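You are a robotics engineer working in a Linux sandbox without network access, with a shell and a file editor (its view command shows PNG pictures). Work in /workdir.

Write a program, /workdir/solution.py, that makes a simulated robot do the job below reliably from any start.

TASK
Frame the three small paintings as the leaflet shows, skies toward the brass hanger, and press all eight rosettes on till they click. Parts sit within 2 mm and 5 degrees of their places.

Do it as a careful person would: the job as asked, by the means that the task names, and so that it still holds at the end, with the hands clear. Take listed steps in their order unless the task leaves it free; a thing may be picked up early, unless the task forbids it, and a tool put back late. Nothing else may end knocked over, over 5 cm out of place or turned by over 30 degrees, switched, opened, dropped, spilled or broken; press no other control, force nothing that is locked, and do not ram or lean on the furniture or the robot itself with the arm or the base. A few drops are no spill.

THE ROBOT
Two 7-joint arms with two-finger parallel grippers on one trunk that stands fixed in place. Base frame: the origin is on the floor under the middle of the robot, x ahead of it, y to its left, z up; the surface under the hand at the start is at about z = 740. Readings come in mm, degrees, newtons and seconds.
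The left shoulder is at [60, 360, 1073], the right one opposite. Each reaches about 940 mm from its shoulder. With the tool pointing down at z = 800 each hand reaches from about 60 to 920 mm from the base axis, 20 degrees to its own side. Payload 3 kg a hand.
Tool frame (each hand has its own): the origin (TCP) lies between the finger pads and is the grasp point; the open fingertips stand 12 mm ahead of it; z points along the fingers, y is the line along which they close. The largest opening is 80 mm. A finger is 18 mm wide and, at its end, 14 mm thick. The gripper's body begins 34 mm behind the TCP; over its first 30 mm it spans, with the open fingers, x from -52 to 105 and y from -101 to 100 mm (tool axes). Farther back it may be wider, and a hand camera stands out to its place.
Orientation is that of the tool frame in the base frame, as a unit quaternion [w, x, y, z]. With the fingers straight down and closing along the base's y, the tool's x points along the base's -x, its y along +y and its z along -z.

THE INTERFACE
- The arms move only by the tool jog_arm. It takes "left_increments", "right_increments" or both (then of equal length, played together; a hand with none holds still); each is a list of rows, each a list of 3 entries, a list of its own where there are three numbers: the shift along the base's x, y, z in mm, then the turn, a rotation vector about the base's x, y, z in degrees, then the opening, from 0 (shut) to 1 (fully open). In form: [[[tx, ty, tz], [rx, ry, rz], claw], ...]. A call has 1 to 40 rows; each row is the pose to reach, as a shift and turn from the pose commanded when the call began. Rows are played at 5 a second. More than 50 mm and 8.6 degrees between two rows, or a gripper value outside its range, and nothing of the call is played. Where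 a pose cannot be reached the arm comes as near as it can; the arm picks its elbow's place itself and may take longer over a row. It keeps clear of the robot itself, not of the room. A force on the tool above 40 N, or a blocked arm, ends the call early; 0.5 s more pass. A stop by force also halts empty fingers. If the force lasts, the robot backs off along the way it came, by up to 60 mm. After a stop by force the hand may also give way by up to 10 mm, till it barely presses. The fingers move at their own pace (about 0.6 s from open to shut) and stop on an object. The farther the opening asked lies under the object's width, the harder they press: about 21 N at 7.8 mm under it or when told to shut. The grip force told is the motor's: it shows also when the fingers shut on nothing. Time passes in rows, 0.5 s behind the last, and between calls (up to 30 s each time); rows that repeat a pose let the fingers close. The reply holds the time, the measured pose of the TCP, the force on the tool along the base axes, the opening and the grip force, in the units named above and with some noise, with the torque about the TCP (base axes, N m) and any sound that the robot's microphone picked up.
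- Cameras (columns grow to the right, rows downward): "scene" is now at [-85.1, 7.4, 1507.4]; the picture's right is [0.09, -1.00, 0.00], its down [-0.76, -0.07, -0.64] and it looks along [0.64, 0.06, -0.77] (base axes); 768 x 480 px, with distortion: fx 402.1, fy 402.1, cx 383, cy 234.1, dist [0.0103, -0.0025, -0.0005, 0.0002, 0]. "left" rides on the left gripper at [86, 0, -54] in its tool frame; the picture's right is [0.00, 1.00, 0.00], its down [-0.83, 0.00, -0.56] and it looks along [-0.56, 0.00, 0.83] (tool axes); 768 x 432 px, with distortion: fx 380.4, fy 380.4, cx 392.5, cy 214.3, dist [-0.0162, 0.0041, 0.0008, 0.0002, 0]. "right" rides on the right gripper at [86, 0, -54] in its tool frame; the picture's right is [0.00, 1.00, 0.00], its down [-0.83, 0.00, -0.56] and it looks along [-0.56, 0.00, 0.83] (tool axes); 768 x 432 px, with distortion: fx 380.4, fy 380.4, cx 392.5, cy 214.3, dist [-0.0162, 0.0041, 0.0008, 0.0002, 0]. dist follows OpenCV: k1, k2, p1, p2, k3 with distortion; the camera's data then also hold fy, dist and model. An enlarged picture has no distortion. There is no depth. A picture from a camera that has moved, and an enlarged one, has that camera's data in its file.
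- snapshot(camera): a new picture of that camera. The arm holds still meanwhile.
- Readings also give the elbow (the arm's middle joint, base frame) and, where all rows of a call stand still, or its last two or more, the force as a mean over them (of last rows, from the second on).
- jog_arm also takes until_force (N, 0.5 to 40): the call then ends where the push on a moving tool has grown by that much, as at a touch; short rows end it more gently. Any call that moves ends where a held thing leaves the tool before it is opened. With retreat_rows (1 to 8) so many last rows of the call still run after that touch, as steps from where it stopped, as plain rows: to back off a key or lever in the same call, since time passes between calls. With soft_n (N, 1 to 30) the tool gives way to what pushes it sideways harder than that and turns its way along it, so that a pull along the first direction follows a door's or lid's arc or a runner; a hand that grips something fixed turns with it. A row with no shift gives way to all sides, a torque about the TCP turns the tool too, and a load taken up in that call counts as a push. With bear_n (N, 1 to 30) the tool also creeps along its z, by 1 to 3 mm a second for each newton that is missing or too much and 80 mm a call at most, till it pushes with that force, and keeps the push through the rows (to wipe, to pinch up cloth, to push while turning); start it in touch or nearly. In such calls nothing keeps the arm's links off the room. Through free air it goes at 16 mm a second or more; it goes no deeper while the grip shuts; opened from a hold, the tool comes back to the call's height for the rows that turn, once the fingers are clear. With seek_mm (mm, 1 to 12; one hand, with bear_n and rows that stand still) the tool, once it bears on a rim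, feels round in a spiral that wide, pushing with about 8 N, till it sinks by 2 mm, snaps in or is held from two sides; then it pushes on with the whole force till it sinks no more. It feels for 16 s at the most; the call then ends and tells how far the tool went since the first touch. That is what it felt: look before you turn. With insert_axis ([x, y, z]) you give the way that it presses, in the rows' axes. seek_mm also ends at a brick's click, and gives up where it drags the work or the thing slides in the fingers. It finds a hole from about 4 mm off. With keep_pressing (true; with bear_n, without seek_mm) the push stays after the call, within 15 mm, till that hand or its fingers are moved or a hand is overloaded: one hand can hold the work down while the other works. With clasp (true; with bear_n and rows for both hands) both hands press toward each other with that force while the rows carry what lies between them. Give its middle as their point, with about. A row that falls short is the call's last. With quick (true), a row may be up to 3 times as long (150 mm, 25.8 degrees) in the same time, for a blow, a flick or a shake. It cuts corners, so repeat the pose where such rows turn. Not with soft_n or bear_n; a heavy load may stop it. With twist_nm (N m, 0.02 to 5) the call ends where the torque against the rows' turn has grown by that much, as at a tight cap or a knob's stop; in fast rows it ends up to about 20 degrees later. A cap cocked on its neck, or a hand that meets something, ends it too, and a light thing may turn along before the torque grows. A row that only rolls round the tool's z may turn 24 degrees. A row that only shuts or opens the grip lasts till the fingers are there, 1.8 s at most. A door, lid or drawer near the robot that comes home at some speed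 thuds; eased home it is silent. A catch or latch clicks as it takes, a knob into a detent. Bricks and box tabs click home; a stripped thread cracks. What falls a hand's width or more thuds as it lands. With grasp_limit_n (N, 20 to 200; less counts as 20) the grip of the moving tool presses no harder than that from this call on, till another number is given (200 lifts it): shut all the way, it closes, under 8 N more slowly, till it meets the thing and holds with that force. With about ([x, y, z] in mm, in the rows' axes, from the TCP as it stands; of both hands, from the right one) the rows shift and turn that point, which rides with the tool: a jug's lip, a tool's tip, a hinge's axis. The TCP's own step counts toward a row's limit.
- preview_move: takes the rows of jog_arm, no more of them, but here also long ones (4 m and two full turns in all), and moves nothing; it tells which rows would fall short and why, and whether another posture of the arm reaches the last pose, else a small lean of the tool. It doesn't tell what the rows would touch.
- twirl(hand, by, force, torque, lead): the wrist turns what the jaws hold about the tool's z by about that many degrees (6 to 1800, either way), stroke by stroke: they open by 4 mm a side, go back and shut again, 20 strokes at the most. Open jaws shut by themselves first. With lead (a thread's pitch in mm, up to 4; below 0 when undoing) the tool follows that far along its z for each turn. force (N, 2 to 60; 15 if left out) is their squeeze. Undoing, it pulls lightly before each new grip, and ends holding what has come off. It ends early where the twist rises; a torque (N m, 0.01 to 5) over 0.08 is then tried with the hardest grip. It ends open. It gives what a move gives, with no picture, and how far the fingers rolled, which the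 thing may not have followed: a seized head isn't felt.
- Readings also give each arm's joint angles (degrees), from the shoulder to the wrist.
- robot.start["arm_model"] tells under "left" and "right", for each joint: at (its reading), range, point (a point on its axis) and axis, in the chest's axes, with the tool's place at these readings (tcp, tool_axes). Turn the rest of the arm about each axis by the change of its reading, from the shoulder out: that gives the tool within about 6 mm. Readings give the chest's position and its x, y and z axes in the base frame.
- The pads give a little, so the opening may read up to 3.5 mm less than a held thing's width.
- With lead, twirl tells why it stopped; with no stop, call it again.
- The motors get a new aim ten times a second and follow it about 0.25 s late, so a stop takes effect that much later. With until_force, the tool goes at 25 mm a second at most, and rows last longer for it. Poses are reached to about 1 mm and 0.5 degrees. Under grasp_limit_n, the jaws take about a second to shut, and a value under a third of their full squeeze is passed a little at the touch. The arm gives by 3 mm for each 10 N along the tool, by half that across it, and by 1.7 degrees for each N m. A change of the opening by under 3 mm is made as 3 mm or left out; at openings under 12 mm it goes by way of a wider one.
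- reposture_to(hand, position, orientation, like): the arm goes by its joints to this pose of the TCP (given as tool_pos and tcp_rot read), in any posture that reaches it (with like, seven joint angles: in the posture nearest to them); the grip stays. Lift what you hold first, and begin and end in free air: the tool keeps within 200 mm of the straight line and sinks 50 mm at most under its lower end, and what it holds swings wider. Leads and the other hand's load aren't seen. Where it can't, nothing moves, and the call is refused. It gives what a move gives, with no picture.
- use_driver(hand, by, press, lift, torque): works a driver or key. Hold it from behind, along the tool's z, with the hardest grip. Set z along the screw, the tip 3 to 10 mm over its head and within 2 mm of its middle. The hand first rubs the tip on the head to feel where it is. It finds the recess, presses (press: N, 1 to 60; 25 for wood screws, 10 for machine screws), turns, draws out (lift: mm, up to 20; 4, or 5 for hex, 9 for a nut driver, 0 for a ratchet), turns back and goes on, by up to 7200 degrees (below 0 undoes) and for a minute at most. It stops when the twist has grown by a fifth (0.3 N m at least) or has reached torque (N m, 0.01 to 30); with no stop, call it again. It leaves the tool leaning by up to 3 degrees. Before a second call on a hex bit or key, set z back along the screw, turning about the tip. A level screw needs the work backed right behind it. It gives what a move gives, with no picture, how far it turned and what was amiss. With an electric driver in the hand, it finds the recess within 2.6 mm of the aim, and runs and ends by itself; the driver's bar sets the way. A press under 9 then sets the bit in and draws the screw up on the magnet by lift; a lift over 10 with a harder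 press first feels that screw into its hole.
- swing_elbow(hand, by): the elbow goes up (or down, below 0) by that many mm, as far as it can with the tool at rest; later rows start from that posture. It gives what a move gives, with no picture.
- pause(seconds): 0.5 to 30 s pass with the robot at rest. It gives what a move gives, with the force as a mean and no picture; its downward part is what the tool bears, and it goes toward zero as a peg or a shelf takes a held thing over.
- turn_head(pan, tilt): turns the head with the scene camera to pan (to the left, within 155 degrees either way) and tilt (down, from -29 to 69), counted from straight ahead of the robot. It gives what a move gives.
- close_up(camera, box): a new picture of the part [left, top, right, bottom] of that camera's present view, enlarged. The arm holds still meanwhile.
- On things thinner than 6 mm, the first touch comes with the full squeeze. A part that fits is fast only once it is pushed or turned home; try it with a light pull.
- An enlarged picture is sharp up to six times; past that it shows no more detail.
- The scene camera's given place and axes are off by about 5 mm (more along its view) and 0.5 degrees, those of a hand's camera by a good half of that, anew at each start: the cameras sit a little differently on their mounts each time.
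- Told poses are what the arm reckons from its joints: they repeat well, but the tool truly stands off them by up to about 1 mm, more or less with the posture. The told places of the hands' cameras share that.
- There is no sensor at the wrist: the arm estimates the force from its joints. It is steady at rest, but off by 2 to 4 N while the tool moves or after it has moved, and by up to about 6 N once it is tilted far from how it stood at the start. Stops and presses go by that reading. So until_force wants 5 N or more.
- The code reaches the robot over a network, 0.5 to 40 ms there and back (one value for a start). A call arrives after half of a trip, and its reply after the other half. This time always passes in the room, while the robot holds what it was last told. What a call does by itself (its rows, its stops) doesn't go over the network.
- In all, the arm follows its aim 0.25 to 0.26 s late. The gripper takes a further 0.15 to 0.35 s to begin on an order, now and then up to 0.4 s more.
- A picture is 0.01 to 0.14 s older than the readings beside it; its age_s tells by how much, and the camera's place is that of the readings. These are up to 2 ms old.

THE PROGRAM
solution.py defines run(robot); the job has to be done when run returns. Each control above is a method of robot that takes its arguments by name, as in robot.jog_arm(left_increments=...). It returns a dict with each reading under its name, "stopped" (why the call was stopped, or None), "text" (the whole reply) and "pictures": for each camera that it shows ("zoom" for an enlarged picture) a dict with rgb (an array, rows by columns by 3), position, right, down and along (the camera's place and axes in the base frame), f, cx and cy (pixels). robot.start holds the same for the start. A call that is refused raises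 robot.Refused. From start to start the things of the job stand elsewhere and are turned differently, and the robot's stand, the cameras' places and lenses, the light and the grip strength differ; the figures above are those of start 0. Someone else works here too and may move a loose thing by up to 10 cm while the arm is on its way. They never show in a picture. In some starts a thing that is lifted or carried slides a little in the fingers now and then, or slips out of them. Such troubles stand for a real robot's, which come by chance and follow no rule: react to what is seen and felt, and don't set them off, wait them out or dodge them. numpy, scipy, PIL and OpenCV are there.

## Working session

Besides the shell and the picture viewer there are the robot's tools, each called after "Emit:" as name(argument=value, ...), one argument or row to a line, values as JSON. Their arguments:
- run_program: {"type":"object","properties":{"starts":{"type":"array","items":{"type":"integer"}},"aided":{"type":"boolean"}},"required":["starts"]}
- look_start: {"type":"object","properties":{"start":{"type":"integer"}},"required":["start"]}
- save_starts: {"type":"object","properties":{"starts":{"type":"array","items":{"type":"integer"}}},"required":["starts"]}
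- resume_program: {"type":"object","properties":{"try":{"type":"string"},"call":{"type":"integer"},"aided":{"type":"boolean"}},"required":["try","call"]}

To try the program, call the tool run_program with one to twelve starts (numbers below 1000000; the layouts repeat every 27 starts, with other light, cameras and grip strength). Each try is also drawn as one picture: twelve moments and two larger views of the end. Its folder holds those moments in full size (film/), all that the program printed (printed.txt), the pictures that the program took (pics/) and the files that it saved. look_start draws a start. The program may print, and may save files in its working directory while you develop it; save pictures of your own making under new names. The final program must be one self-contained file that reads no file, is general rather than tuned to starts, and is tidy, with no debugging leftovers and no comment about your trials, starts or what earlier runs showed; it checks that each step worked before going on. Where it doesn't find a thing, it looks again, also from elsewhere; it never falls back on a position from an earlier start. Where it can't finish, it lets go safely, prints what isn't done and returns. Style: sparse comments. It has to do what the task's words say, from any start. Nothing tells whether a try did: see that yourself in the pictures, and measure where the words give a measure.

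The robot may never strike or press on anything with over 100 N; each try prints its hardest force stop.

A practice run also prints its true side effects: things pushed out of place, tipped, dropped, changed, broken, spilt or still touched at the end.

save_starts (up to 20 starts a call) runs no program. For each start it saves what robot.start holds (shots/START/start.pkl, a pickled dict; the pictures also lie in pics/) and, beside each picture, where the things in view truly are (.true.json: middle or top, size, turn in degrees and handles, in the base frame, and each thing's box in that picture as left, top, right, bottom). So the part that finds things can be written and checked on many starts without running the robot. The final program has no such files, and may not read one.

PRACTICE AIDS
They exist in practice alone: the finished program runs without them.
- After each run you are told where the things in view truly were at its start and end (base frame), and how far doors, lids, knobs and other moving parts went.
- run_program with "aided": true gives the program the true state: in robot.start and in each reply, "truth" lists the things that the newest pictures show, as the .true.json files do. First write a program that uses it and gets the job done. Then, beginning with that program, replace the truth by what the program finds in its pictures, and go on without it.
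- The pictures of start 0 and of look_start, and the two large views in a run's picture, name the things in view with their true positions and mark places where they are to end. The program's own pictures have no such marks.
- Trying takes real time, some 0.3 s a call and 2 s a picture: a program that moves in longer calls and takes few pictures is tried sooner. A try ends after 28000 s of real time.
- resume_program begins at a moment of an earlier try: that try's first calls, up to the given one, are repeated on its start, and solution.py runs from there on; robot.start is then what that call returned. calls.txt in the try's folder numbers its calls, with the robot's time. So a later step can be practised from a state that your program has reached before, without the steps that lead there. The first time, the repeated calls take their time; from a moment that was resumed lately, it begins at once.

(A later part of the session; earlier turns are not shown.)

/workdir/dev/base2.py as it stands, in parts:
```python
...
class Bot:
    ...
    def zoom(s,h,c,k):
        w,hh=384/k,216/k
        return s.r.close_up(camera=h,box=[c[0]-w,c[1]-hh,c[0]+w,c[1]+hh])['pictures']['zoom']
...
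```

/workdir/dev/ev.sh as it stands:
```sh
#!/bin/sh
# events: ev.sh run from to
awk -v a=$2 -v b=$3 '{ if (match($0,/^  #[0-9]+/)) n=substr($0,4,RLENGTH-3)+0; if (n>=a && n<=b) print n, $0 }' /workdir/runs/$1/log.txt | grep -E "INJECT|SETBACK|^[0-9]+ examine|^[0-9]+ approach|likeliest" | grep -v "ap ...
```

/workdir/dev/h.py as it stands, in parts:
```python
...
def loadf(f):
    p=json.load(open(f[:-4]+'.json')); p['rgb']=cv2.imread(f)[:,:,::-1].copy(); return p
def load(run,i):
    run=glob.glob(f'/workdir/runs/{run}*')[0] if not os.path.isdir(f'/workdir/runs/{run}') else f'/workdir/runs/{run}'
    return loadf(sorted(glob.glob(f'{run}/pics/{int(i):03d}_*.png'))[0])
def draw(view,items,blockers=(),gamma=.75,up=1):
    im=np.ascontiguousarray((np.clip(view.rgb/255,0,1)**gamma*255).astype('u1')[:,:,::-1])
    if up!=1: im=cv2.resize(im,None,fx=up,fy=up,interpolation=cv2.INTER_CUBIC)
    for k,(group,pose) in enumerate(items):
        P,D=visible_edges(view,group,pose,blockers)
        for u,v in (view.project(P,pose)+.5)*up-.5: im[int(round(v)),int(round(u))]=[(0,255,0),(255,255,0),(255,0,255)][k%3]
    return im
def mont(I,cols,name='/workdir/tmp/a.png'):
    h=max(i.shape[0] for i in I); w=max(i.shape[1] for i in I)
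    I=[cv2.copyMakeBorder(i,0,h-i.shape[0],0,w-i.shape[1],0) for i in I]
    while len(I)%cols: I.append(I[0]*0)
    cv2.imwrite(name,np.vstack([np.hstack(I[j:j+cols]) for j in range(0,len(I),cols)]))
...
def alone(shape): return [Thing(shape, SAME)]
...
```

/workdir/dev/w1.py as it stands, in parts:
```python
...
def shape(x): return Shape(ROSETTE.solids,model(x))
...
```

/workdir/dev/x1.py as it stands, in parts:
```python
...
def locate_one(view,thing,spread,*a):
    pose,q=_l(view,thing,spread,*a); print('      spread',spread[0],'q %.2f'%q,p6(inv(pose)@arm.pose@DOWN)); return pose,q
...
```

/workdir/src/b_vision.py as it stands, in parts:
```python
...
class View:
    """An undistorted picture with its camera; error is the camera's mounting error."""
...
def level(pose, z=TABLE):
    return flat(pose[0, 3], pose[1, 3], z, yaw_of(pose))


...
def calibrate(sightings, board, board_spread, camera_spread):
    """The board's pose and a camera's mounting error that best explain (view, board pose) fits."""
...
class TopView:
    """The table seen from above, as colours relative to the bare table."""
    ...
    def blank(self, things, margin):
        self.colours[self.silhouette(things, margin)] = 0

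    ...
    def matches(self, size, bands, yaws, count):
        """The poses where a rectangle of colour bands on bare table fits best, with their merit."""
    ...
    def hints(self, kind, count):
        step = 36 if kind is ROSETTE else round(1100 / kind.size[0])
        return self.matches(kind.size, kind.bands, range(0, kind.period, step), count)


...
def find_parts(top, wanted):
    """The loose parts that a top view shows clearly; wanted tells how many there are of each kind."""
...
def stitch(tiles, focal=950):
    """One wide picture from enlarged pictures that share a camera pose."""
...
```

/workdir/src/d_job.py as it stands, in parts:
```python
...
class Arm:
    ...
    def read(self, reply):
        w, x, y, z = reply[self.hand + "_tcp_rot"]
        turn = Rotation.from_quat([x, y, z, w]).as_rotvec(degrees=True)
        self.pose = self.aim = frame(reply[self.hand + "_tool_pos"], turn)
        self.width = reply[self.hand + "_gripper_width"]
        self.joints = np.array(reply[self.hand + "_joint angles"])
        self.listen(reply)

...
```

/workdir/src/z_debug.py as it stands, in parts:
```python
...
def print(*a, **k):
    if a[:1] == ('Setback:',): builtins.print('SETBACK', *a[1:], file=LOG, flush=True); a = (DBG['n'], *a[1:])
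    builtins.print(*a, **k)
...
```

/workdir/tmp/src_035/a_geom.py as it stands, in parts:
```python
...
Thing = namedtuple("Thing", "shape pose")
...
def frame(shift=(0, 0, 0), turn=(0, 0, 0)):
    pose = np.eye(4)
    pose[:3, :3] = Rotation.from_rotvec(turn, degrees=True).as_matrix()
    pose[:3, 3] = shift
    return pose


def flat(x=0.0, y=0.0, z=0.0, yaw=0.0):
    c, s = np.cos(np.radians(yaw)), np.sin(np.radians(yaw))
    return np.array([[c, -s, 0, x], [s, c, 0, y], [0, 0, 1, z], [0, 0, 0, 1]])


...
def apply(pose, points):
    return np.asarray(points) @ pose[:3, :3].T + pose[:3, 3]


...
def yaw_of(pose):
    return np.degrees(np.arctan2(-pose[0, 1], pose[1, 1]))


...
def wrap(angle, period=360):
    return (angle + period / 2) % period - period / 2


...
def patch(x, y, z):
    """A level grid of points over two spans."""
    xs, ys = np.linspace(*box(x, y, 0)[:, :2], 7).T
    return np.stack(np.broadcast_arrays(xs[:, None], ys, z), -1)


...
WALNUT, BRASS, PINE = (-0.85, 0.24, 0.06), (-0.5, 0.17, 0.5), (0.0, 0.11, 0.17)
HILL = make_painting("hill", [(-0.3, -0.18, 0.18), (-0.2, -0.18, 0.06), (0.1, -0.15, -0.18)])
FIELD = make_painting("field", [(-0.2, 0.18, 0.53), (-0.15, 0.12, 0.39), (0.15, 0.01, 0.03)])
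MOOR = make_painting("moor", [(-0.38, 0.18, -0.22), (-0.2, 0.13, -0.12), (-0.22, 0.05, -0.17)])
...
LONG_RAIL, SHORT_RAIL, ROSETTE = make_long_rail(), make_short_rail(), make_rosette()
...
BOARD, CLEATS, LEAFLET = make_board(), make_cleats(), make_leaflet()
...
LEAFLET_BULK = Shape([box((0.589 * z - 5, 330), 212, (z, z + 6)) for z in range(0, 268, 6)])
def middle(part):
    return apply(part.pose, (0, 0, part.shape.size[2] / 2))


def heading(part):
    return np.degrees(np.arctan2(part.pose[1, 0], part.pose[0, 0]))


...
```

```bash
cd /workdir && cat > dev/y1.py <<'E'
exec(open('/workdir/dev/h.py').read())
err=frame([1.15,-0.86,-2.04],[0.08,0.15,0])
v=View(stitch([load('040_start64',i) for i in (39,40)]),err)
top=TopView(v)
board=flat(710.23,30.79,740); leaflet=board@flat(194.18,14.65,0,-3.42)
top.blank([Thing(LEAFLET_BULK,leaflet),Thing(CLEATS,board),Thing(BOARD,board)],2)
for pose,m in top.hints(SHORT_RAIL,12):
    p,q=locate_one(v,Thing(SHORT_RAIL,pose),(14,8,.3,.1,.1,1100/168))
    print(np.r_[pose[:2,3],yaw_of(pose)],'%.2f'%m,np.r_[p[:2,3],yaw_of(p)],'%.2f'%q)
parts=find_parts(top,Counter({HILL:1,FIELD:1,MOOR:1,LONG_RAIL:2,SHORT_RAIL:4,ROSETTE:8}))
for p in parts: print(p.shape.name,np.r_[middle(p)[:2],heading(p)])
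im=draw(v,[(alone(p.shape),p.pose) for p in parts]); print(im.shape)
t=np.uint8((top.seen*[100,300,300]+128).clip(0,255))[::-1,::-1]
mont([im,cv2.resize(t,None,fx=3,fy=3)],1)
E
python3 dev/y1.py
```

```text
[884. 381.   7.] 0.92 [874.46 377.25   6.75] 0.71
[864. 377.   7.] 0.90 [874.4  377.2    6.77] 0.71
[788. 513. 119.] 0.84 [779.5  507.07 116.83] 0.84
[784. 245. 154.] 0.83 [778.39 243.02 150.52] 0.79
[580. 401.  84.] 0.79 [582.23 398.56  87.77] 0.52
[640. 385.  91.] 0.77 [634.18 381.39  92.68] 0.52
[576. 365.  84.] 0.75 [580.62 376.39  86.35] 0.49
[576. 325.  84.] 0.74 [578.92 321.13  87.9 ] 0.49
[572. 277.  84.] 0.73 [577.13 274.63  87.96] 0.56
[632. 353.  91.] 0.73 [634.26 354.53  93.8 ] 0.52
[272.   5.  91.] 0.73 [271.95   5.12  89.42] 0.25
[272. -15.  91.] 0.73 [271.79 -18.36  90.09] 0.22
long rail [579.5  336.59  87.77]
long rail [636.11 319.65  92.09]
short rail [874.46 377.25   6.75]
short rail [779.5  507.07 116.83]
short rail [778.39 243.02 150.52]
hill painting [ 763.17 -307.77  -71.74]
moor painting [505.59 -90.66 120.29]
field painting [ 639.92 -453.82 -166.12]
rosette [ 592. -327.    0.]
rosette [ 720. -227.    0.]
rosette [ 720. -155.    0.]
rosette [ 784. -207.    0.]
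rosette [836. -59.   0.]
rosette [ 768. -151.    0.]
rosette [ 656. -143.    0.]
rosette [ 604. -171.    0.]
(570, 1695, 3)
```

View /workdir/tmp/a.png

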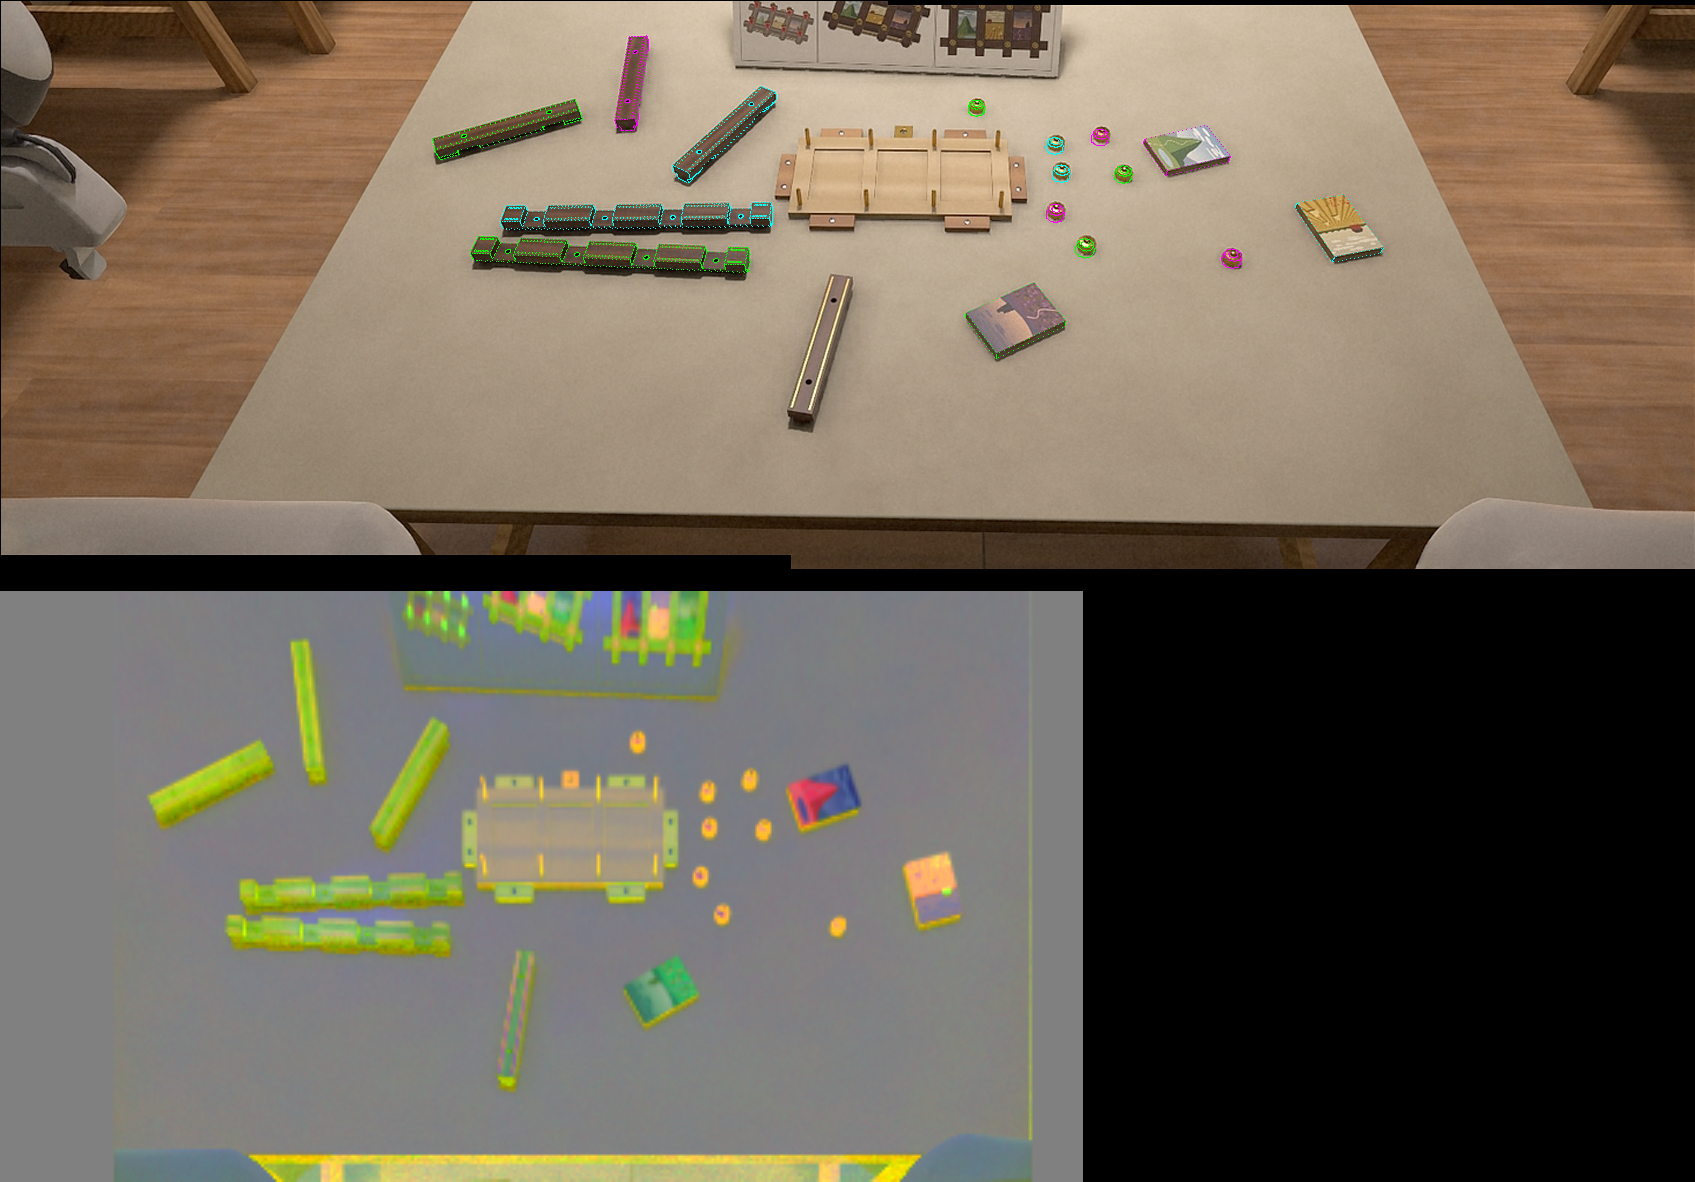

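```bash
cd /workdir && ls runs | tr '\n' ' ' | cut -c1-3000; echo; ls dev; ls shots | tr '\n' ' '
```

```text
003_start0 004_start0 005_start0 006_start0 007_start0 008_start0 008_start1 008_start10 008_start11 008_start2 008_start3 008_start4 008_start5 008_start6 008_start7 008_start8 008_start9 009_start0 010_start0 011_start0 012_start0 013_start0 013_start1 013_start2 013_start3 014_start13 014_start22 014_start8 015_start13 016_start0 016_start13 016_start22 016_start3 016_start4 016_start5 016_start6 016_start8 017_start1 017_start2 017_start6 018_start1 018_start7 019_start2 019_start7 019_start9 020_start7 021_start7 022_start7 023_start12 023_start14 023_start15 023_start16 023_start17 023_start18 025_start17 026_start17 027_start17 028_start19 028_start20 028_start21 028_start23 028_start24 028_start25 028_start26 029_start27 029_start28 029_start29 029_start30 029_start39 029_start40 029_start49 029_start98 030_start31 030_start32 030_start33 030_start34 030_start35 030_start36 030_start37 030_start38 031_start31 032_start31 033_start34 034_start34 035_start41 035_start42 035_start43 035_start44 035_start45 035_start46 035_start47 035_start48 036_start50 036_start51 036_start52 036_start53 036_start54 036_start55 036_start56 036_start57 036_start58 036_start59 036_start60 036_start61 037_start57 037_start58 037_start61 038_start58 039_start58 040_start62 040_start63 040_start64 040_start65 040_start66 040_start67 040_start68 040_start69 040_start70 040_start71 040_start72 040_start73 

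base.py
base2.py
ed.py
ev.sh
h.py
h0.py
lg.sh
m.py
mb.py
mem.py
ml.py
mont.py
st.py
t1.py
t2.py
t3.py
t4.py
t5.py
t6.py
t7.py
t8.py
tr.py
u1.py
u10.py
u11.py
u12.py
u13.py
u14.py
u2.py
u3.py
u4.py
u5.py
u6.py
u7.py
u8.py
u9.py
v1.py
w1.py
w2.py
w3.py
w4.py
w5.py
w6.py
x1.py
x2.py
y1.py
0 1 10 11 12 125 13 14 15 16 17 18 19 2 20 21 22 23 24 25 26 3 4 44 5 6 7 71 8 9 
```

```bash
cd /workdir && cat > dev/y2.py <<'E'
exec(open('/workdir/dev/h.py').read())
import re
out={}
for d in sorted(glob.glob('/workdir/runs/0[234]*')):
    run=os.path.basename(d)
    if run[:3] not in('023','028','029','030','035','036','040'): continue
    fs=sorted(glob.glob(d+'/pics/*zoom.png'))
    if len(fs)<8: continue
    js=[json.load(open(f[:-4]+'.json')) for f in fs[:8]]
    tiles=[loadf(f) for f in fs[6:8]]
    # board and leaflet from the pictures
    v0=View(stitch([loadf(f) for f in fs[3:5]]))
    out[run]=(fs[6:8],fs[3:5])
    top=TopView(v0)
    b=top.seen[:,np.abs(top.YS)<150]
    rows=np.median(norm(b[...,1:],axis=2),1)
    print(run,[os.path.basename(f)[:3] for f in fs[:8]],'first table row',top.XS[top.table.any(1)][0],'last strange',top.XS[:20][rows[:20]>0.06][-1:], 'ys',top.YS[top.table.any(0)][[0,-1]])
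E
python3 dev/y2.py
```

```text
023_start12 ['006', '007', '008', '035', '036', '037', '039', '040'] first table row 252.0 last strange [] ys [-583.  641.]
023_start14 ['004', '005', '006', '034', '035', '036', '037', '038'] first table row 252.0 last strange [] ys [-503.  737.]
023_start15 ['005', '006', '007', '034', '035', '036', '038', '039'] first table row 252.0 last strange [] ys [-539.  689.]
023_start16 ['006', '007', '008', '035', '036', '038', '039', '040'] first table row 252.0 last strange [] ys [-523.  697.]
023_start17 ['006', '007', '008', '035', '036', '037', '039', '040'] first table row 252.0 last strange [] ys [-579.  633.]
023_start18 ['004', '005', '006', '034', '035', '036', '038', '039'] first table row 252.0 last strange [] ys [-527.  681.]
028_start19 ['004', '005', '006', '034', '035', '036', '037', '039'] first table row 252.0 last strange [] ys [-575.  633.]
028_start20 ['004', '005', '006', '034', '035', '036', '037', '038'] first table row 252.0 last strange [] ys [-431.  789.]
028_start21 ['005', '006', '007', '034', '035', '036', '038', '039'] first table row 292.0 last strange [292.] ys [-527.  701.]
028_start23 ['005', '006', '007', '034', '035', '036', '038', '039'] first table row 252.0 last strange [] ys [-487.  741.]
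028_start24 ['004', '005', '007', '035', '036', '037', '038', '039'] first table row 252.0 last strange [] ys [-487.  745.]
028_start25 ['006', '007', '008', '035', '036', '037', '038', '039'] first table row 252.0 last strange [] ys [-651.  545.]
028_start26 ['005', '006', '007', '034', '035', '036', '038', '039'] first table row 288.0 last strange [288.] ys [-543.  689.]
029_start27 ['004', '005', '006', '034', '035', '036', '037', '039'] first table row 252.0 last strange [] ys [-579.  673.]
029_start28 ['006', '007', '008', '035', '036', '037', '038', '040'] first table row 252.0 last strange [] ys [-647.  609.]
029_start29 ['006', '007', '008', '035', '036', '037', '038', '040'] first table row 252.0 last strange [] ys [-631.  597.]
029_start30 ['004', '005', '006', '033', '034', '035', '037', '038'] first table row 252.0 last strange [] ys [-539.  681.]
029_start39 ['006', '007', '008', '035', '036', '037', '038', '040'] first table row 252.0 last strange [] ys [-579.  645.]
029_start40 ['005', '006', '007', '034', '035', '036', '037', '039'] first table row 252.0 last strange [] ys [-571.  649.]
029_start49 ['005', '006', '007', '034', '035', '036', '038', '039'] first table row 292.0 last strange [292.] ys [-595.  641.]
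029_start98 ['006', '007', '008', '035', '036', '037', '038', '040'] first table row 252.0 last strange [] ys [-583.  645.]
030_start31 ['004', '005', '006', '033', '034', '035', '037', '038'] first table row 252.0 last strange [] ys [-583.  645.]
030_start32 ['006', '007', '008', '036', '037', '038', '039', '040'] first table row 252.0 last strange [] ys [-431.  789.]
030_start33 ['004', '005', '006', '034', '035', '036', '037', '038'] first table row 252.0 last strange [] ys [-647.  589.]
030_start34 ['005', '006', '007', '035', '036', '037', '038', '039'] first table row 252.0 last strange [] ys [-435.  789.]
030_start35 ['005', '006', '007', '034', '035', '036', '037', '038'] first table row 252.0 last strange [] ys [-595.  629.]
030_start36 ['006', '007', '008', '035', '036', '037', '038', '039'] first table row 256.0 last strange [] ys [-635.  589.]
030_start37 ['004', '005', '006', '034', '035', '036', '038', '039'] first table row 288.0 last strange [288.] ys [-583.  633.]
030_start38 ['005', '006', '007', '034', '035', '036', '037', '039'] first table row 252.0 last strange [] ys [-575.  653.]
035_start41 ['006', '007', '008', '036', '037', '038', '039', '040'] first table row 252.0 last strange [] ys [-479.  753.]
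035_start42 ['005', '006', '007', '034', '035', '036', '038', '039'] first table row 252.0 last strange [] ys [-531.  705.]
035_start43 ['005', '006', '007', '034', '035', '036', '038', '039'] first table row 252.0 last strange [] ys [-515.  697.]
035_start44 ['005', '006', '007', '034', '035', '036', '037', '039'] first table row 252.0 last strange [] ys [-571.  645.]
035_start45 ['006', '007', '008', '035', '036', '037', '039', '040'] first table row 252.0 last strange [] ys [-539.  681.]
035_start46 ['004', '005', '006', '034', '035', '036', '037', '038'] first table row 252.0 last strange [] ys [-575.  653.]
035_start47 ['004', '005', '006', '034', '035', '036', '037', '038'] first table row 252.0 last strange [] ys [-431.  789.]
035_start48 ['005', '006', '007', '034', '035', '036', '038', '039'] first table row 284.0 last strange [] ys [-527.  689.]
036_start50 ['005', '006', '007', '035', '036', '037', '038', '039'] first table row 252.0 last strange [] ys [-491.  737.]
036_start51 ['004', '005', '007', '035', '036', '037', '038', '039'] first table row 252.0 last strange [] ys [-479.  761.]
036_start52 ['006', '007', '008', '035', '036', '037', '038', '039'] first table row 252.0 last strange [] ys [-651.  545.]
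036_start53 ['005', '006', '007', '034', '035', '036', '038', '039'] first table row 280.0 last strange [] ys [-535.  681.]
036_start54 ['006', '007', '008', '035', '036', '037', '038', '040'] first table row 252.0 last strange [] ys [-563.  649.]
036_start55 ['006', '007', '008', '035', '036', '037', '038', '040'] first table row 252.0 last strange [] ys [-639.  605.]
036_start56 ['006', '007', '008', '035', '036', '037', '038', '040'] first table row 252.0 last strange [] ys [-631.  597.]
036_start57 ['005', '006', '007', '034', '035', '036', '038', '039'] first table row 252.0 last strange [] ys [-515.  697.]
036_start58 ['004', '005', '006', '034', '035', '036', '037', '039'] first table row 252.0 last strange [] ys [-571.  649.]
036_start59 ['005', '006', '007', '035', '036', '037', '038', '039'] first table row 252.0 last strange [] ys [-427.  789.]
036_start60 ['004', '005', '006', '034', '035', '036', '037', '039'] first table row 252.0 last strange [] ys [-631.  605.]
036_start61 ['005', '006', '007', '035', '036', '037', '038', '039'] first table row 252.0 last strange [] ys [-435.  789.]
040_start62 ['006', '007', '008', '035', '036', '037', '038', '040'] first table row 252.0 last strange [] ys [-575.  625.]
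040_start63 ['006', '007', '008', '035', '036', '037', '038', '040'] first table row 252.0 last strange [] ys [-623.  597.]
040_start64 ['006', '007', '008', '035', '036', '037', '039', '040'] first table row 252.0 last strange [284.] ys [-575.  641.]
040_start65 ['005', '006', '007', '034', '035', '036', '037', '039'] first table row 252.0 last strange [] ys [-611.  625.]
040_start66 ['005', '006', '008', '035', '036', '037', '038', '040'] first table row 252.0 last strange [328.] ys [-583.  633.]
040_start67 ['004', '005', '006', '034', '035', '036', '037', '039'] first table row 252.0 last strange [] ys [-595.  633.]
040_start68 ['005', '006', '007', '034', '036', '037', '038', '039'] first table row 252.0 last strange [] ys [-487.  745.]
040_start69 ['004', '005', '007', '034', '035', '036', '038', '039'] first table row 252.0 last strange [] ys [-535.  685.]
040_start70 ['006', '007', '008', '035', '036', '037', '039', '040'] first table row 252.0 last strange [] ys [-519.  693.]
040_start71 ['005', '006', '007', '034', '035', '036', '037', '039'] first table row 252.0 last strange [] ys [-595.  629.]
040_start72 ['006', '007', '008', '036', '037', '038', '039', '040'] first table row 252.0 last strange [] ys [-507.  713.]
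040_start73 ['005', '006', '007', '034', '035', '036', '037', '039'] first table row 252.0 last strange [] ys [-583.  641.]
```

```bash
cd /workdir && nproc && cat > dev/y3.py <<'E'
exec(open('/workdir/dev/h.py').read())
from multiprocessing import Pool
def one(d):
    fs=sorted(glob.glob(d+'/pics/*zoom.png'))
    if len(fs)<8: return None
    view=View(stitch([loadf(f) for f in fs[6:8]]))
    fits=[locate_one(view, Thing(BOARD, pose), (14, 14, 15, 0.5, 0.5, 6)) for pose, _ in TopView(view).matches((130, 255), [PINE], range(-90, 90, 6), 2)]
    seen,q=max(fits,key=lambda f:f[1])
    board=level(seen)
    _,err=calibrate([(view,seen)],board,(3,3,.1),(4,4,9,.5,.5,.5)); board=_
    v=View(loadf(fs[5]),err)
    behind = flat(*board[:3, 3], wrap(yaw_of(board), 180))
    fits = [locate_one(v, Thing(LEAFLET, behind @ flat(x, y)), (35, 45, 3, 0.5, 1, 9)) for x in (190,) for y in (-50, 0, 50)]
    pose,q2=max(fits,key=lambda f:f[1])
    return os.path.basename(d),dict(files=fs[6:8],err=err,board=board,leaflet=level(pose),q=(q,q2))
ds=[d for d in sorted(glob.glob('/workdir/runs/0[234]*')) if os.path.basename(d)[:3] in('023','028','029','030','035','036','040')]
with Pool(int(os.cpu_count())) as p: res=dict(r for r in p.map(one,ds,1) if r)
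pickle.dump(res,open('/workdir/tmp/surveys.pkl','wb'))
print(len(res),[(k,np.round(v['q'],2)) for k,v in res.items() if min(v['q'])<0.7])
E
time OMP_NUM_THREADS=1 python3 dev/y3.py
```

```text
2
61 [('029_start27', array([0.33, 0.52])), ('029_start28', array([0.46, 0.44]))]
real	0m27.400s
user	0m51.500s
sys	0m1.523s
```

```bash
cd /workdir && cat > dev/y4.py <<'E'
exec(open('/workdir/dev/h.py').read())
from multiprocessing import Pool
S=pickle.load(open('/workdir/tmp/surveys.pkl','rb'))
S={k:v for k,v in S.items() if min(v['q'])>.7}
WANT=Counter({HILL:1,FIELD:1,MOOR:1,LONG_RAIL:2,SHORT_RAIL:4,ROSETTE:8})
_lo=locate_one
def one(k):
    global locate_one
    s=S[k]; view=View(stitch([loadf(f) for f in s['files']]),s['err'])
    top=TopView(view); top.blank([Thing(LEAFLET_BULK,s['leaflet']),Thing(CLEATS,s['board']),Thing(BOARD,s['board'])],2)
    rec={}
    hints=top.hints
    def h(kind,n):
        r=hints(kind,n); rec[kind]=r; return r
    top.hints=h
    qs=[]
    def lo(v,t,sp,*a):
        p,q=_lo(v,t,sp,*a); qs.append((t.shape,p,q)); return p,q
    locate_one=lo
    parts=find_parts(top,WANT)
    res=[]
    for p in parts:
        m=max([m for pose,m in rec[p.shape] if norm(pose[:2,3]-p.pose[:2,3])<25] or [0])
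        q=max([q for kk,pose,q in qs if kk is p.shape and norm(pose[:2,3]-p.pose[:2,3])<1] or [1])
        res.append((p.shape.name,round(m,2),round(q,2),p.pose[:2,3].round()))
    false=[(kk.name,round(q,2)) for kk,pose,q in qs if not any(p.shape is kk and norm(pose[:2,3]-p.pose[:2,3])<5 for p in parts)]
    return k,res,dict((a.name,b) for a,b in (WANT-Counter(p.shape for p in parts)).items()),false
with Pool(2) as p: R=p.map(one,list(S),1)
for name in [k.name for k in WANT]:
    a=sorted((r[1],k[4:],tuple(r[3])) for k,res,_,_ in R for r in res if r[0]==name); b=sorted((r[2],k[4:]) for k,res,_,_ in R for r in res if r[0]==name)
    print(name,'merit',[(float(x[0]),x[1]) for x in a[:5]],'\n    support',[float(x[0]) for x in b[:8]],'false',sorted([float(q) for _,_,_,f in R for n,q in f if n==name])[-5:])
print([(k,m) for k,_,m,_ in R if m])
E
time OMP_NUM_THREADS=1 python3 dev/y4.py
```

```text
hill painting merit [(0.75, 'start56'), (0.77, 'start18'), (0.77, 'start26'), (0.77, 'start38'), (0.77, 'start55')] 
    support [0.73, 0.74, 0.76, 0.77, 0.77, 0.78, 0.78, 0.79] false []
field painting merit [(0.86, 'start32'), (0.87, 'start57'), (0.88, 'start19'), (0.88, 'start30'), (0.88, 'start31')] 
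    support [0.72, 0.74, 0.78, 0.78, 0.78, 0.79, 0.79, 0.79] false [0.55, 0.58, 0.61, 0.69, 0.7]
moor painting merit [(0.82, 'start64'), (0.84, 'start18'), (0.84, 'start32'), (0.84, 'start34'), (0.84, 'start37')] 
    support [0.76, 0.78, 0.78, 0.78, 0.8, 0.8, 0.8, 0.81] false []
long rail merit [(0.67, 'start36'), (0.71, 'start55'), (0.72, 'start36'), (0.74, 'start63'), (0.75, 'start64')] 
    support [0.7, 0.71, 0.71, 0.71, 0.71, 0.72, 0.72, 0.72] false [0.5, 0.64, 0.67, 0.69, 0.69]
short rail merit [(0.7, 'start24'), (0.7, 'start37'), (0.77, 'start69'), (0.78, 'start42'), (0.79, 'start15')] 
    support [0.7, 0.71, 0.71, 0.72, 0.72, 0.72, 0.73, 0.73] false [0.68, 0.68, 0.68, 0.69, 0.69]
rosette merit [(0.71, 'start47'), (0.71, 'start49'), (0.71, 'start51'), (0.72, 'start52'), (0.72, 'start62')] 
    support [1.0, 1.0, 1.0, 1.0, 1.0, 1.0, 1.0, 1.0] false []
[('023_start14', {'long rail': 1, 'short rail': 1}), ('023_start15', {'field painting': 1, 'short rail': 1}), ('028_start25', {'rosette': 1}), ('029_start39', {'short rail': 1}), ('029_start40', {'long rail': 1}), ('030_start38', {'field painting': 1}), ('036_start51', {'short rail': 2, 'rosette': 1}), ('036_start53', {'short rail': 1}), ('040_start64', {'short rail': 1}), ('040_start67', {'long rail': 1})]
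real	1m12.441s
user	2m19.644s
sys	0m1.503s
```

```bash
cd /workdir && cat > dev/y5.py <<'E'
exec(open('/workdir/dev/h.py').read())
S=pickle.load(open('/workdir/tmp/surveys.pkl','rb'))
WANT=Counter({HILL:1,FIELD:1,MOOR:1,LONG_RAIL:2,SHORT_RAIL:4,ROSETTE:8})
I=[]
for k in ['023_start14','023_start15','028_start25','029_start39','029_start40','030_start38','036_start51','036_start53','040_start64','040_start67']:
    s=S[k]; view=View(stitch([loadf(f) for f in s['files']]),s['err'])
    top=TopView(view); top.blank([Thing(LEAFLET_BULK,s['leaflet']),Thing(CLEATS,s['board']),Thing(BOARD,s['board'])],2)
    parts=find_parts(top,WANT)
    for kind in WANT-Counter(p.shape for p in parts):
        out=[]
        for pose,m in top.hints(kind,3):
            p,q=locate_one(view,Thing(kind,pose),(14,8,.3,.1,.1,1100/kind.size[0])) if kind is not ROSETTE else (pose,0)
            out.append('%s m%.2f q%.2f'%(p[:2,3].round(),m,q))
        print(k,kind.name,*out)
    if k=='040_start64':
        P=apply(flat(467,101,747,-9),patch(70,9,0)); ij=np.int32((P[...,:2]-(top.XS[0],top.YS[0]))/4+.5)
        print(top.seen[ij[...,0],ij[...,1]].mean((0,1)))
        for pose,m in top.hints(SHORT_RAIL,40):
            if pose[0,3]>300: print('   ',pose[:2,3],m)
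    I.append(cv2.resize(draw(view,[(alone(p.shape),p.pose) for p in parts]),None,fx=.55,fy=.55,interpolation=cv2.INTER_AREA))
mont(I,2)
E
time OMP_NUM_THREADS=1 python3 dev/y5.py
```

```text
023_start14 long rail [592. 475.] m0.85 q0.67 [694. 322.] m0.74 q0.24 [711. 319.] m0.74 q0.24
023_start14 short rail [729. 317.] m0.90 q0.69 [583. 537.] m0.84 q0.45 [583. 533.] m0.83 q0.43
023_start15 field painting [ 723. -472.] m0.91 q0.42 [ 700. -448.] m0.90 q0.69 [ 718. -447.] m0.89 q0.52
023_start15 short rail [827. 337.] m0.91 q0.68 [827. 337.] m0.91 q0.68
028_start25 rosette [ 636. -223.] m0.69 q0.00
029_start39 short rail [773. 351.] m0.90 q0.67 [772. 348.] m0.89 q0.59
029_start40 long rail [786. 469.] m0.89 q0.64 [774. 465.] m0.86 q0.44 [857. 493.] m0.81 q0.47
030_start38 field painting [ 614. -254.] m0.91 q0.70 [ 587. -279.] m0.91 q0.39 [ 608. -277.] m0.88 q0.39
036_start51 short rail [569. 120.] m0.74 q0.69 [400. 247.] m0.74 q0.64 [339. 296.] m0.43 q0.05
036_start51 rosette [524.  53.] m0.70 q0.00 [560.  49.] m0.49 q0.00 [388. 177.] m0.48 q0.00
036_start53 short rail [733. 291.] m0.87 q0.68
040_start64 short rail [272.   9.] m0.73 q0.24 [272. -15.] m0.73 q0.21 [273.  31.] m0.72 q0.31
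[-0.39  0.06 -0.  ]
    [460. 105.] 0.5257192850112915
040_start67 long rail [790. 454.] m0.87 q0.69 [790. 454.] m0.87 q0.69 [706. 427.] m0.71 q0.30
real	0m33.027s
user	0m32.674s
sys	0m0.334s
```

View /workdir/tmp/a.png

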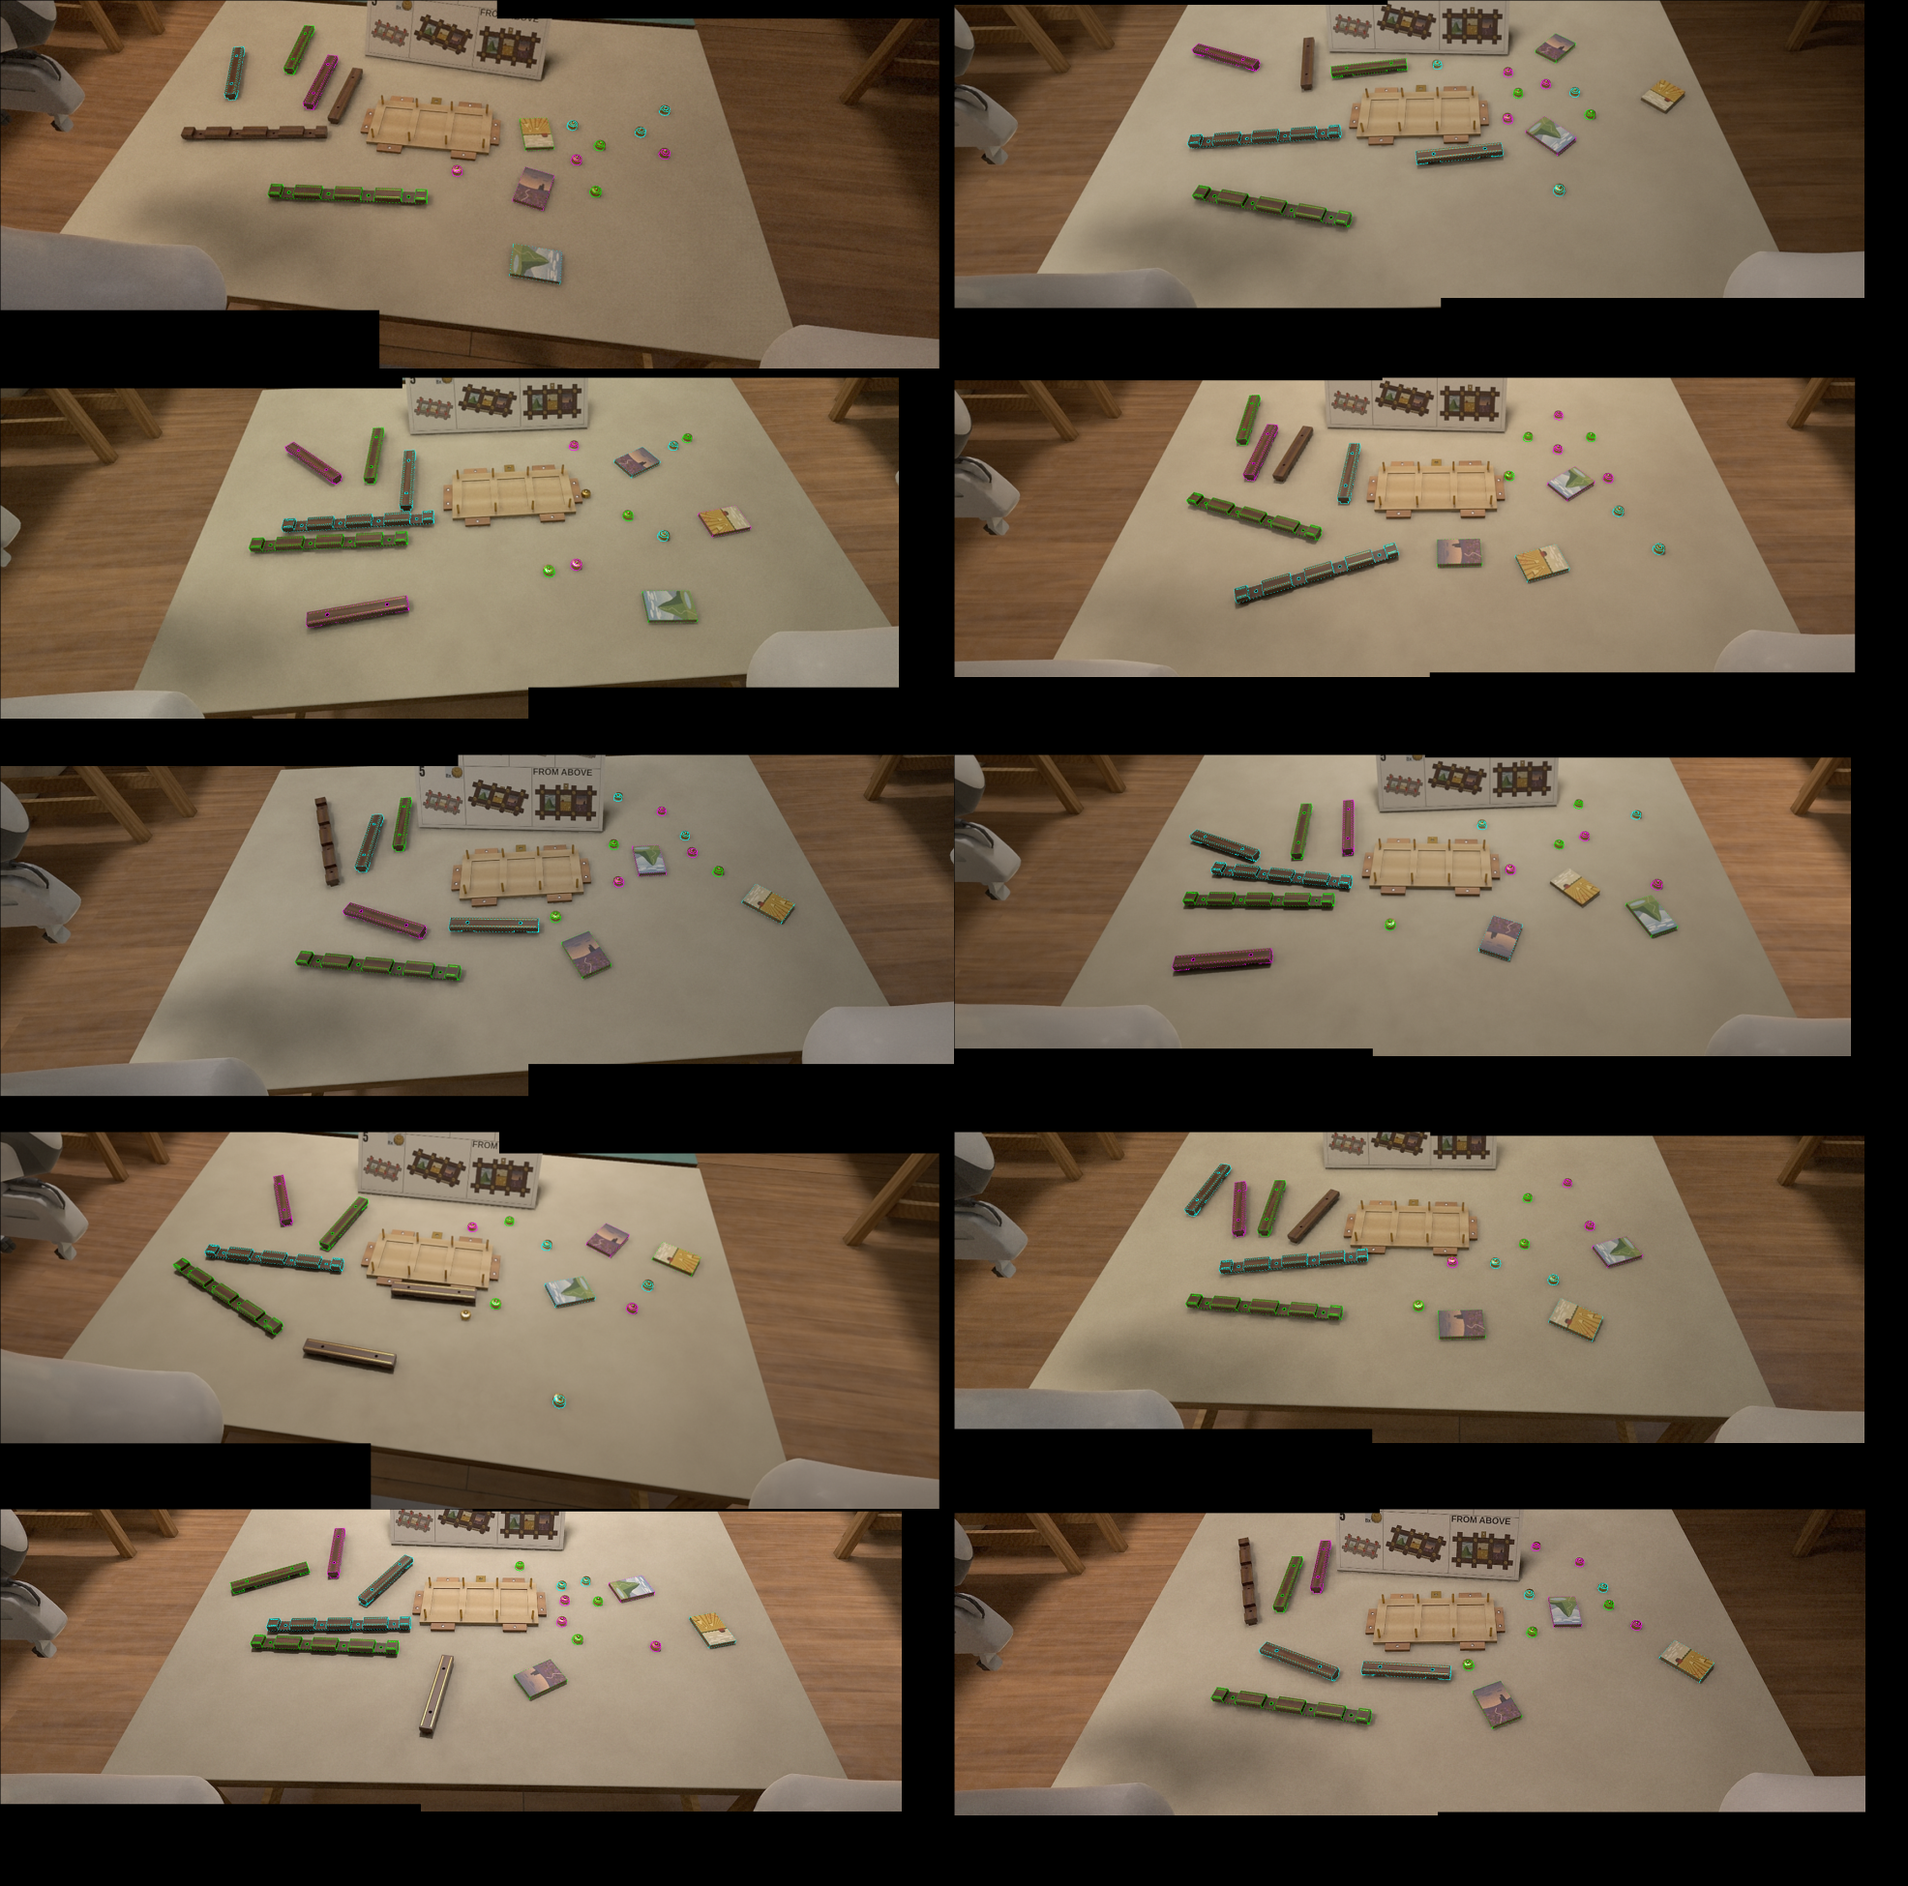

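```bash
cd /workdir && sh dev/ev.sh 040_start65 55 320 200 | head -70
```

```text
70 SETBACK the moor painting slipped out of the fingers
81 examine moor painting guess [616. -63. 744.5 39. ] -> moor painting at [591.4 -57.7 761.8 41.6] tip 0 foot 35.8 T [593.0, -62.0, 765.0] yaw -51.0 tilt 30 z [743.0, 786.0] 
81 fit76 likeliest #82 q 0.8 moor painting at [591.4 -57.7 761.8 41.6] tip 0 foot 35.8
81 fit78 likeliest #82 q 0.6 moor painting at [590.8 -61.2 768.8 44.1 ] tip 0 foot 37.8
91 approach SET_ASIDE moor painting at [594.6 -58.6 761.5 41.9] tip 0 foot 35.3 -> [480.5 26.0] cost 1.8 right tool [610.2 -44.3 765.7 41.9] open 71 grip [20. 6.6 29.3] 
95 SETBACK the fingers did not close on the moor painting alone
104 examine moor painting guess [584. -47. 744.5 130. ] -> False T [586.0, -61.0, 777.0] yaw -180.0 tilt 94 z [745.0, 810.0] 
108 examine moor painting guess [608. -95. 744.5 -61. ] -> False T [586.0, -61.0, 777.0] yaw -180.0 tilt 94 z [745.0, 810.0] 
112 examine moor painting guess [594.6 -58.6 761.5 41.9] -> False T [586.0, -61.0, 777.0] yaw -180.0 tilt 94 z [745.0, 810.0] 
112 fit97 likeliest #113 q 0.3 moor painting at [575.8 -49.6 759.9 47.3 ] tip 0 foot 27.3
112 fit99 likeliest #113 q 0.2 moor painting at [583.9 -58.9 758.6 46.0] tip 0 foot 23.6
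123 examine moor painting guess [ 600. -103. 744.5 0. ] -> False T [586.0, -61.0, 777.0] yaw -180.0 tilt 94 z [745.0, 810.0] 
127 examine moor painting guess [ 560. -115. 744.5 -139. ] -> False T [586.0, -61.0, 777.0] yaw -180.0 tilt 94 z [745.0, 810.0] 
141 examine moor painting guess [ 584. -107. 744.5 -22. ] -> False T [586.0, -61.0, 777.0] yaw -180.0 tilt 94 z [745.0, 810.0] 
145 examine moor painting guess [548. -79. 744.5 130. ] -> False T [586.0, -61.0, 777.0] yaw -180.0 tilt 94 z [745.0, 810.0] 
145 fit109 likeliest #146 q 0.2 moor painting at [567.3 -58.6 762.6 135.7] tip 0 foot 37.1
145 fit111 likeliest #146 q 0.2 moor painting at [555.1 -46.0 766.6 134.4] tip 0 foot 38.9
162 SETBACK the hill painting slipped out of the fingers
170 examine hill painting guess [ 532. -391. 744.5 -152. ] -> hill painting at [ 531.4 -389.1 744.5 -155.3] tip 0 foot 0.0 T [531.0, -391.0, 744.0] yaw 114.0 tilt 0 z [740.0, 749.0] 
170 fit154 likeliest #171 q 0.8 hill painting at [ 531.4 -389.1 744.5 -155.3] tip 0 foot 0.0
170 fit156 likeliest #171 q 0.6 hill painting at [ 526.7 -391.4 748.1 -155.8] tip 0 foot 7.3
174 examine moor painting guess [584. -47. 744.5 130. ] -> False T [586.0, -61.0, 777.0] yaw -180.0 tilt 94 z [745.0, 810.0] 
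178 examine moor painting guess [604. -51. 744.5 78. ] -> False T [586.0, -61.0, 777.0] yaw -180.0 tilt 94 z [745.0, 810.0] 
189 examine moor painting guess [ 600. -103. 744.5 0. ] -> False T [586.0, -61.0, 777.0] yaw -180.0 tilt 94 z [745.0, 810.0] 
193 examine moor painting guess [ 560. -115. 744.5 -139. ] -> False T [586.0, -61.0, 777.0] yaw -180.0 tilt 94 z [745.0, 810.0] 
207 examine moor painting guess [ 584. -107. 744.5 -22. ] -> False T [586.0, -61.0, 777.0] yaw -180.0 tilt 94 z [745.0, 810.0] 
211 examine moor painting guess [548. -79. 744.5 130. ] -> False T [586.0, -61.0, 777.0] yaw -180.0 tilt 94 z [745.0, 810.0] 
222 examine moor painting guess [332. 333. 744.5 -87. ] -> False T [586.0, -61.0, 777.0] yaw -180.0 tilt 94 z [745.0, 810.0] 
226 examine moor painting guess [336. 301. 744.5 -87. ] -> False T [586.0, -61.0, 777.0] yaw -180.0 tilt 94 z [745.0, 810.0] 
272 SETBACK the next part is not to be seen or cannot be gripped
288 SETBACK the next part is not to be seen or cannot be gripped
302 SETBACK the next part is not to be seen or cannot be gripped
```

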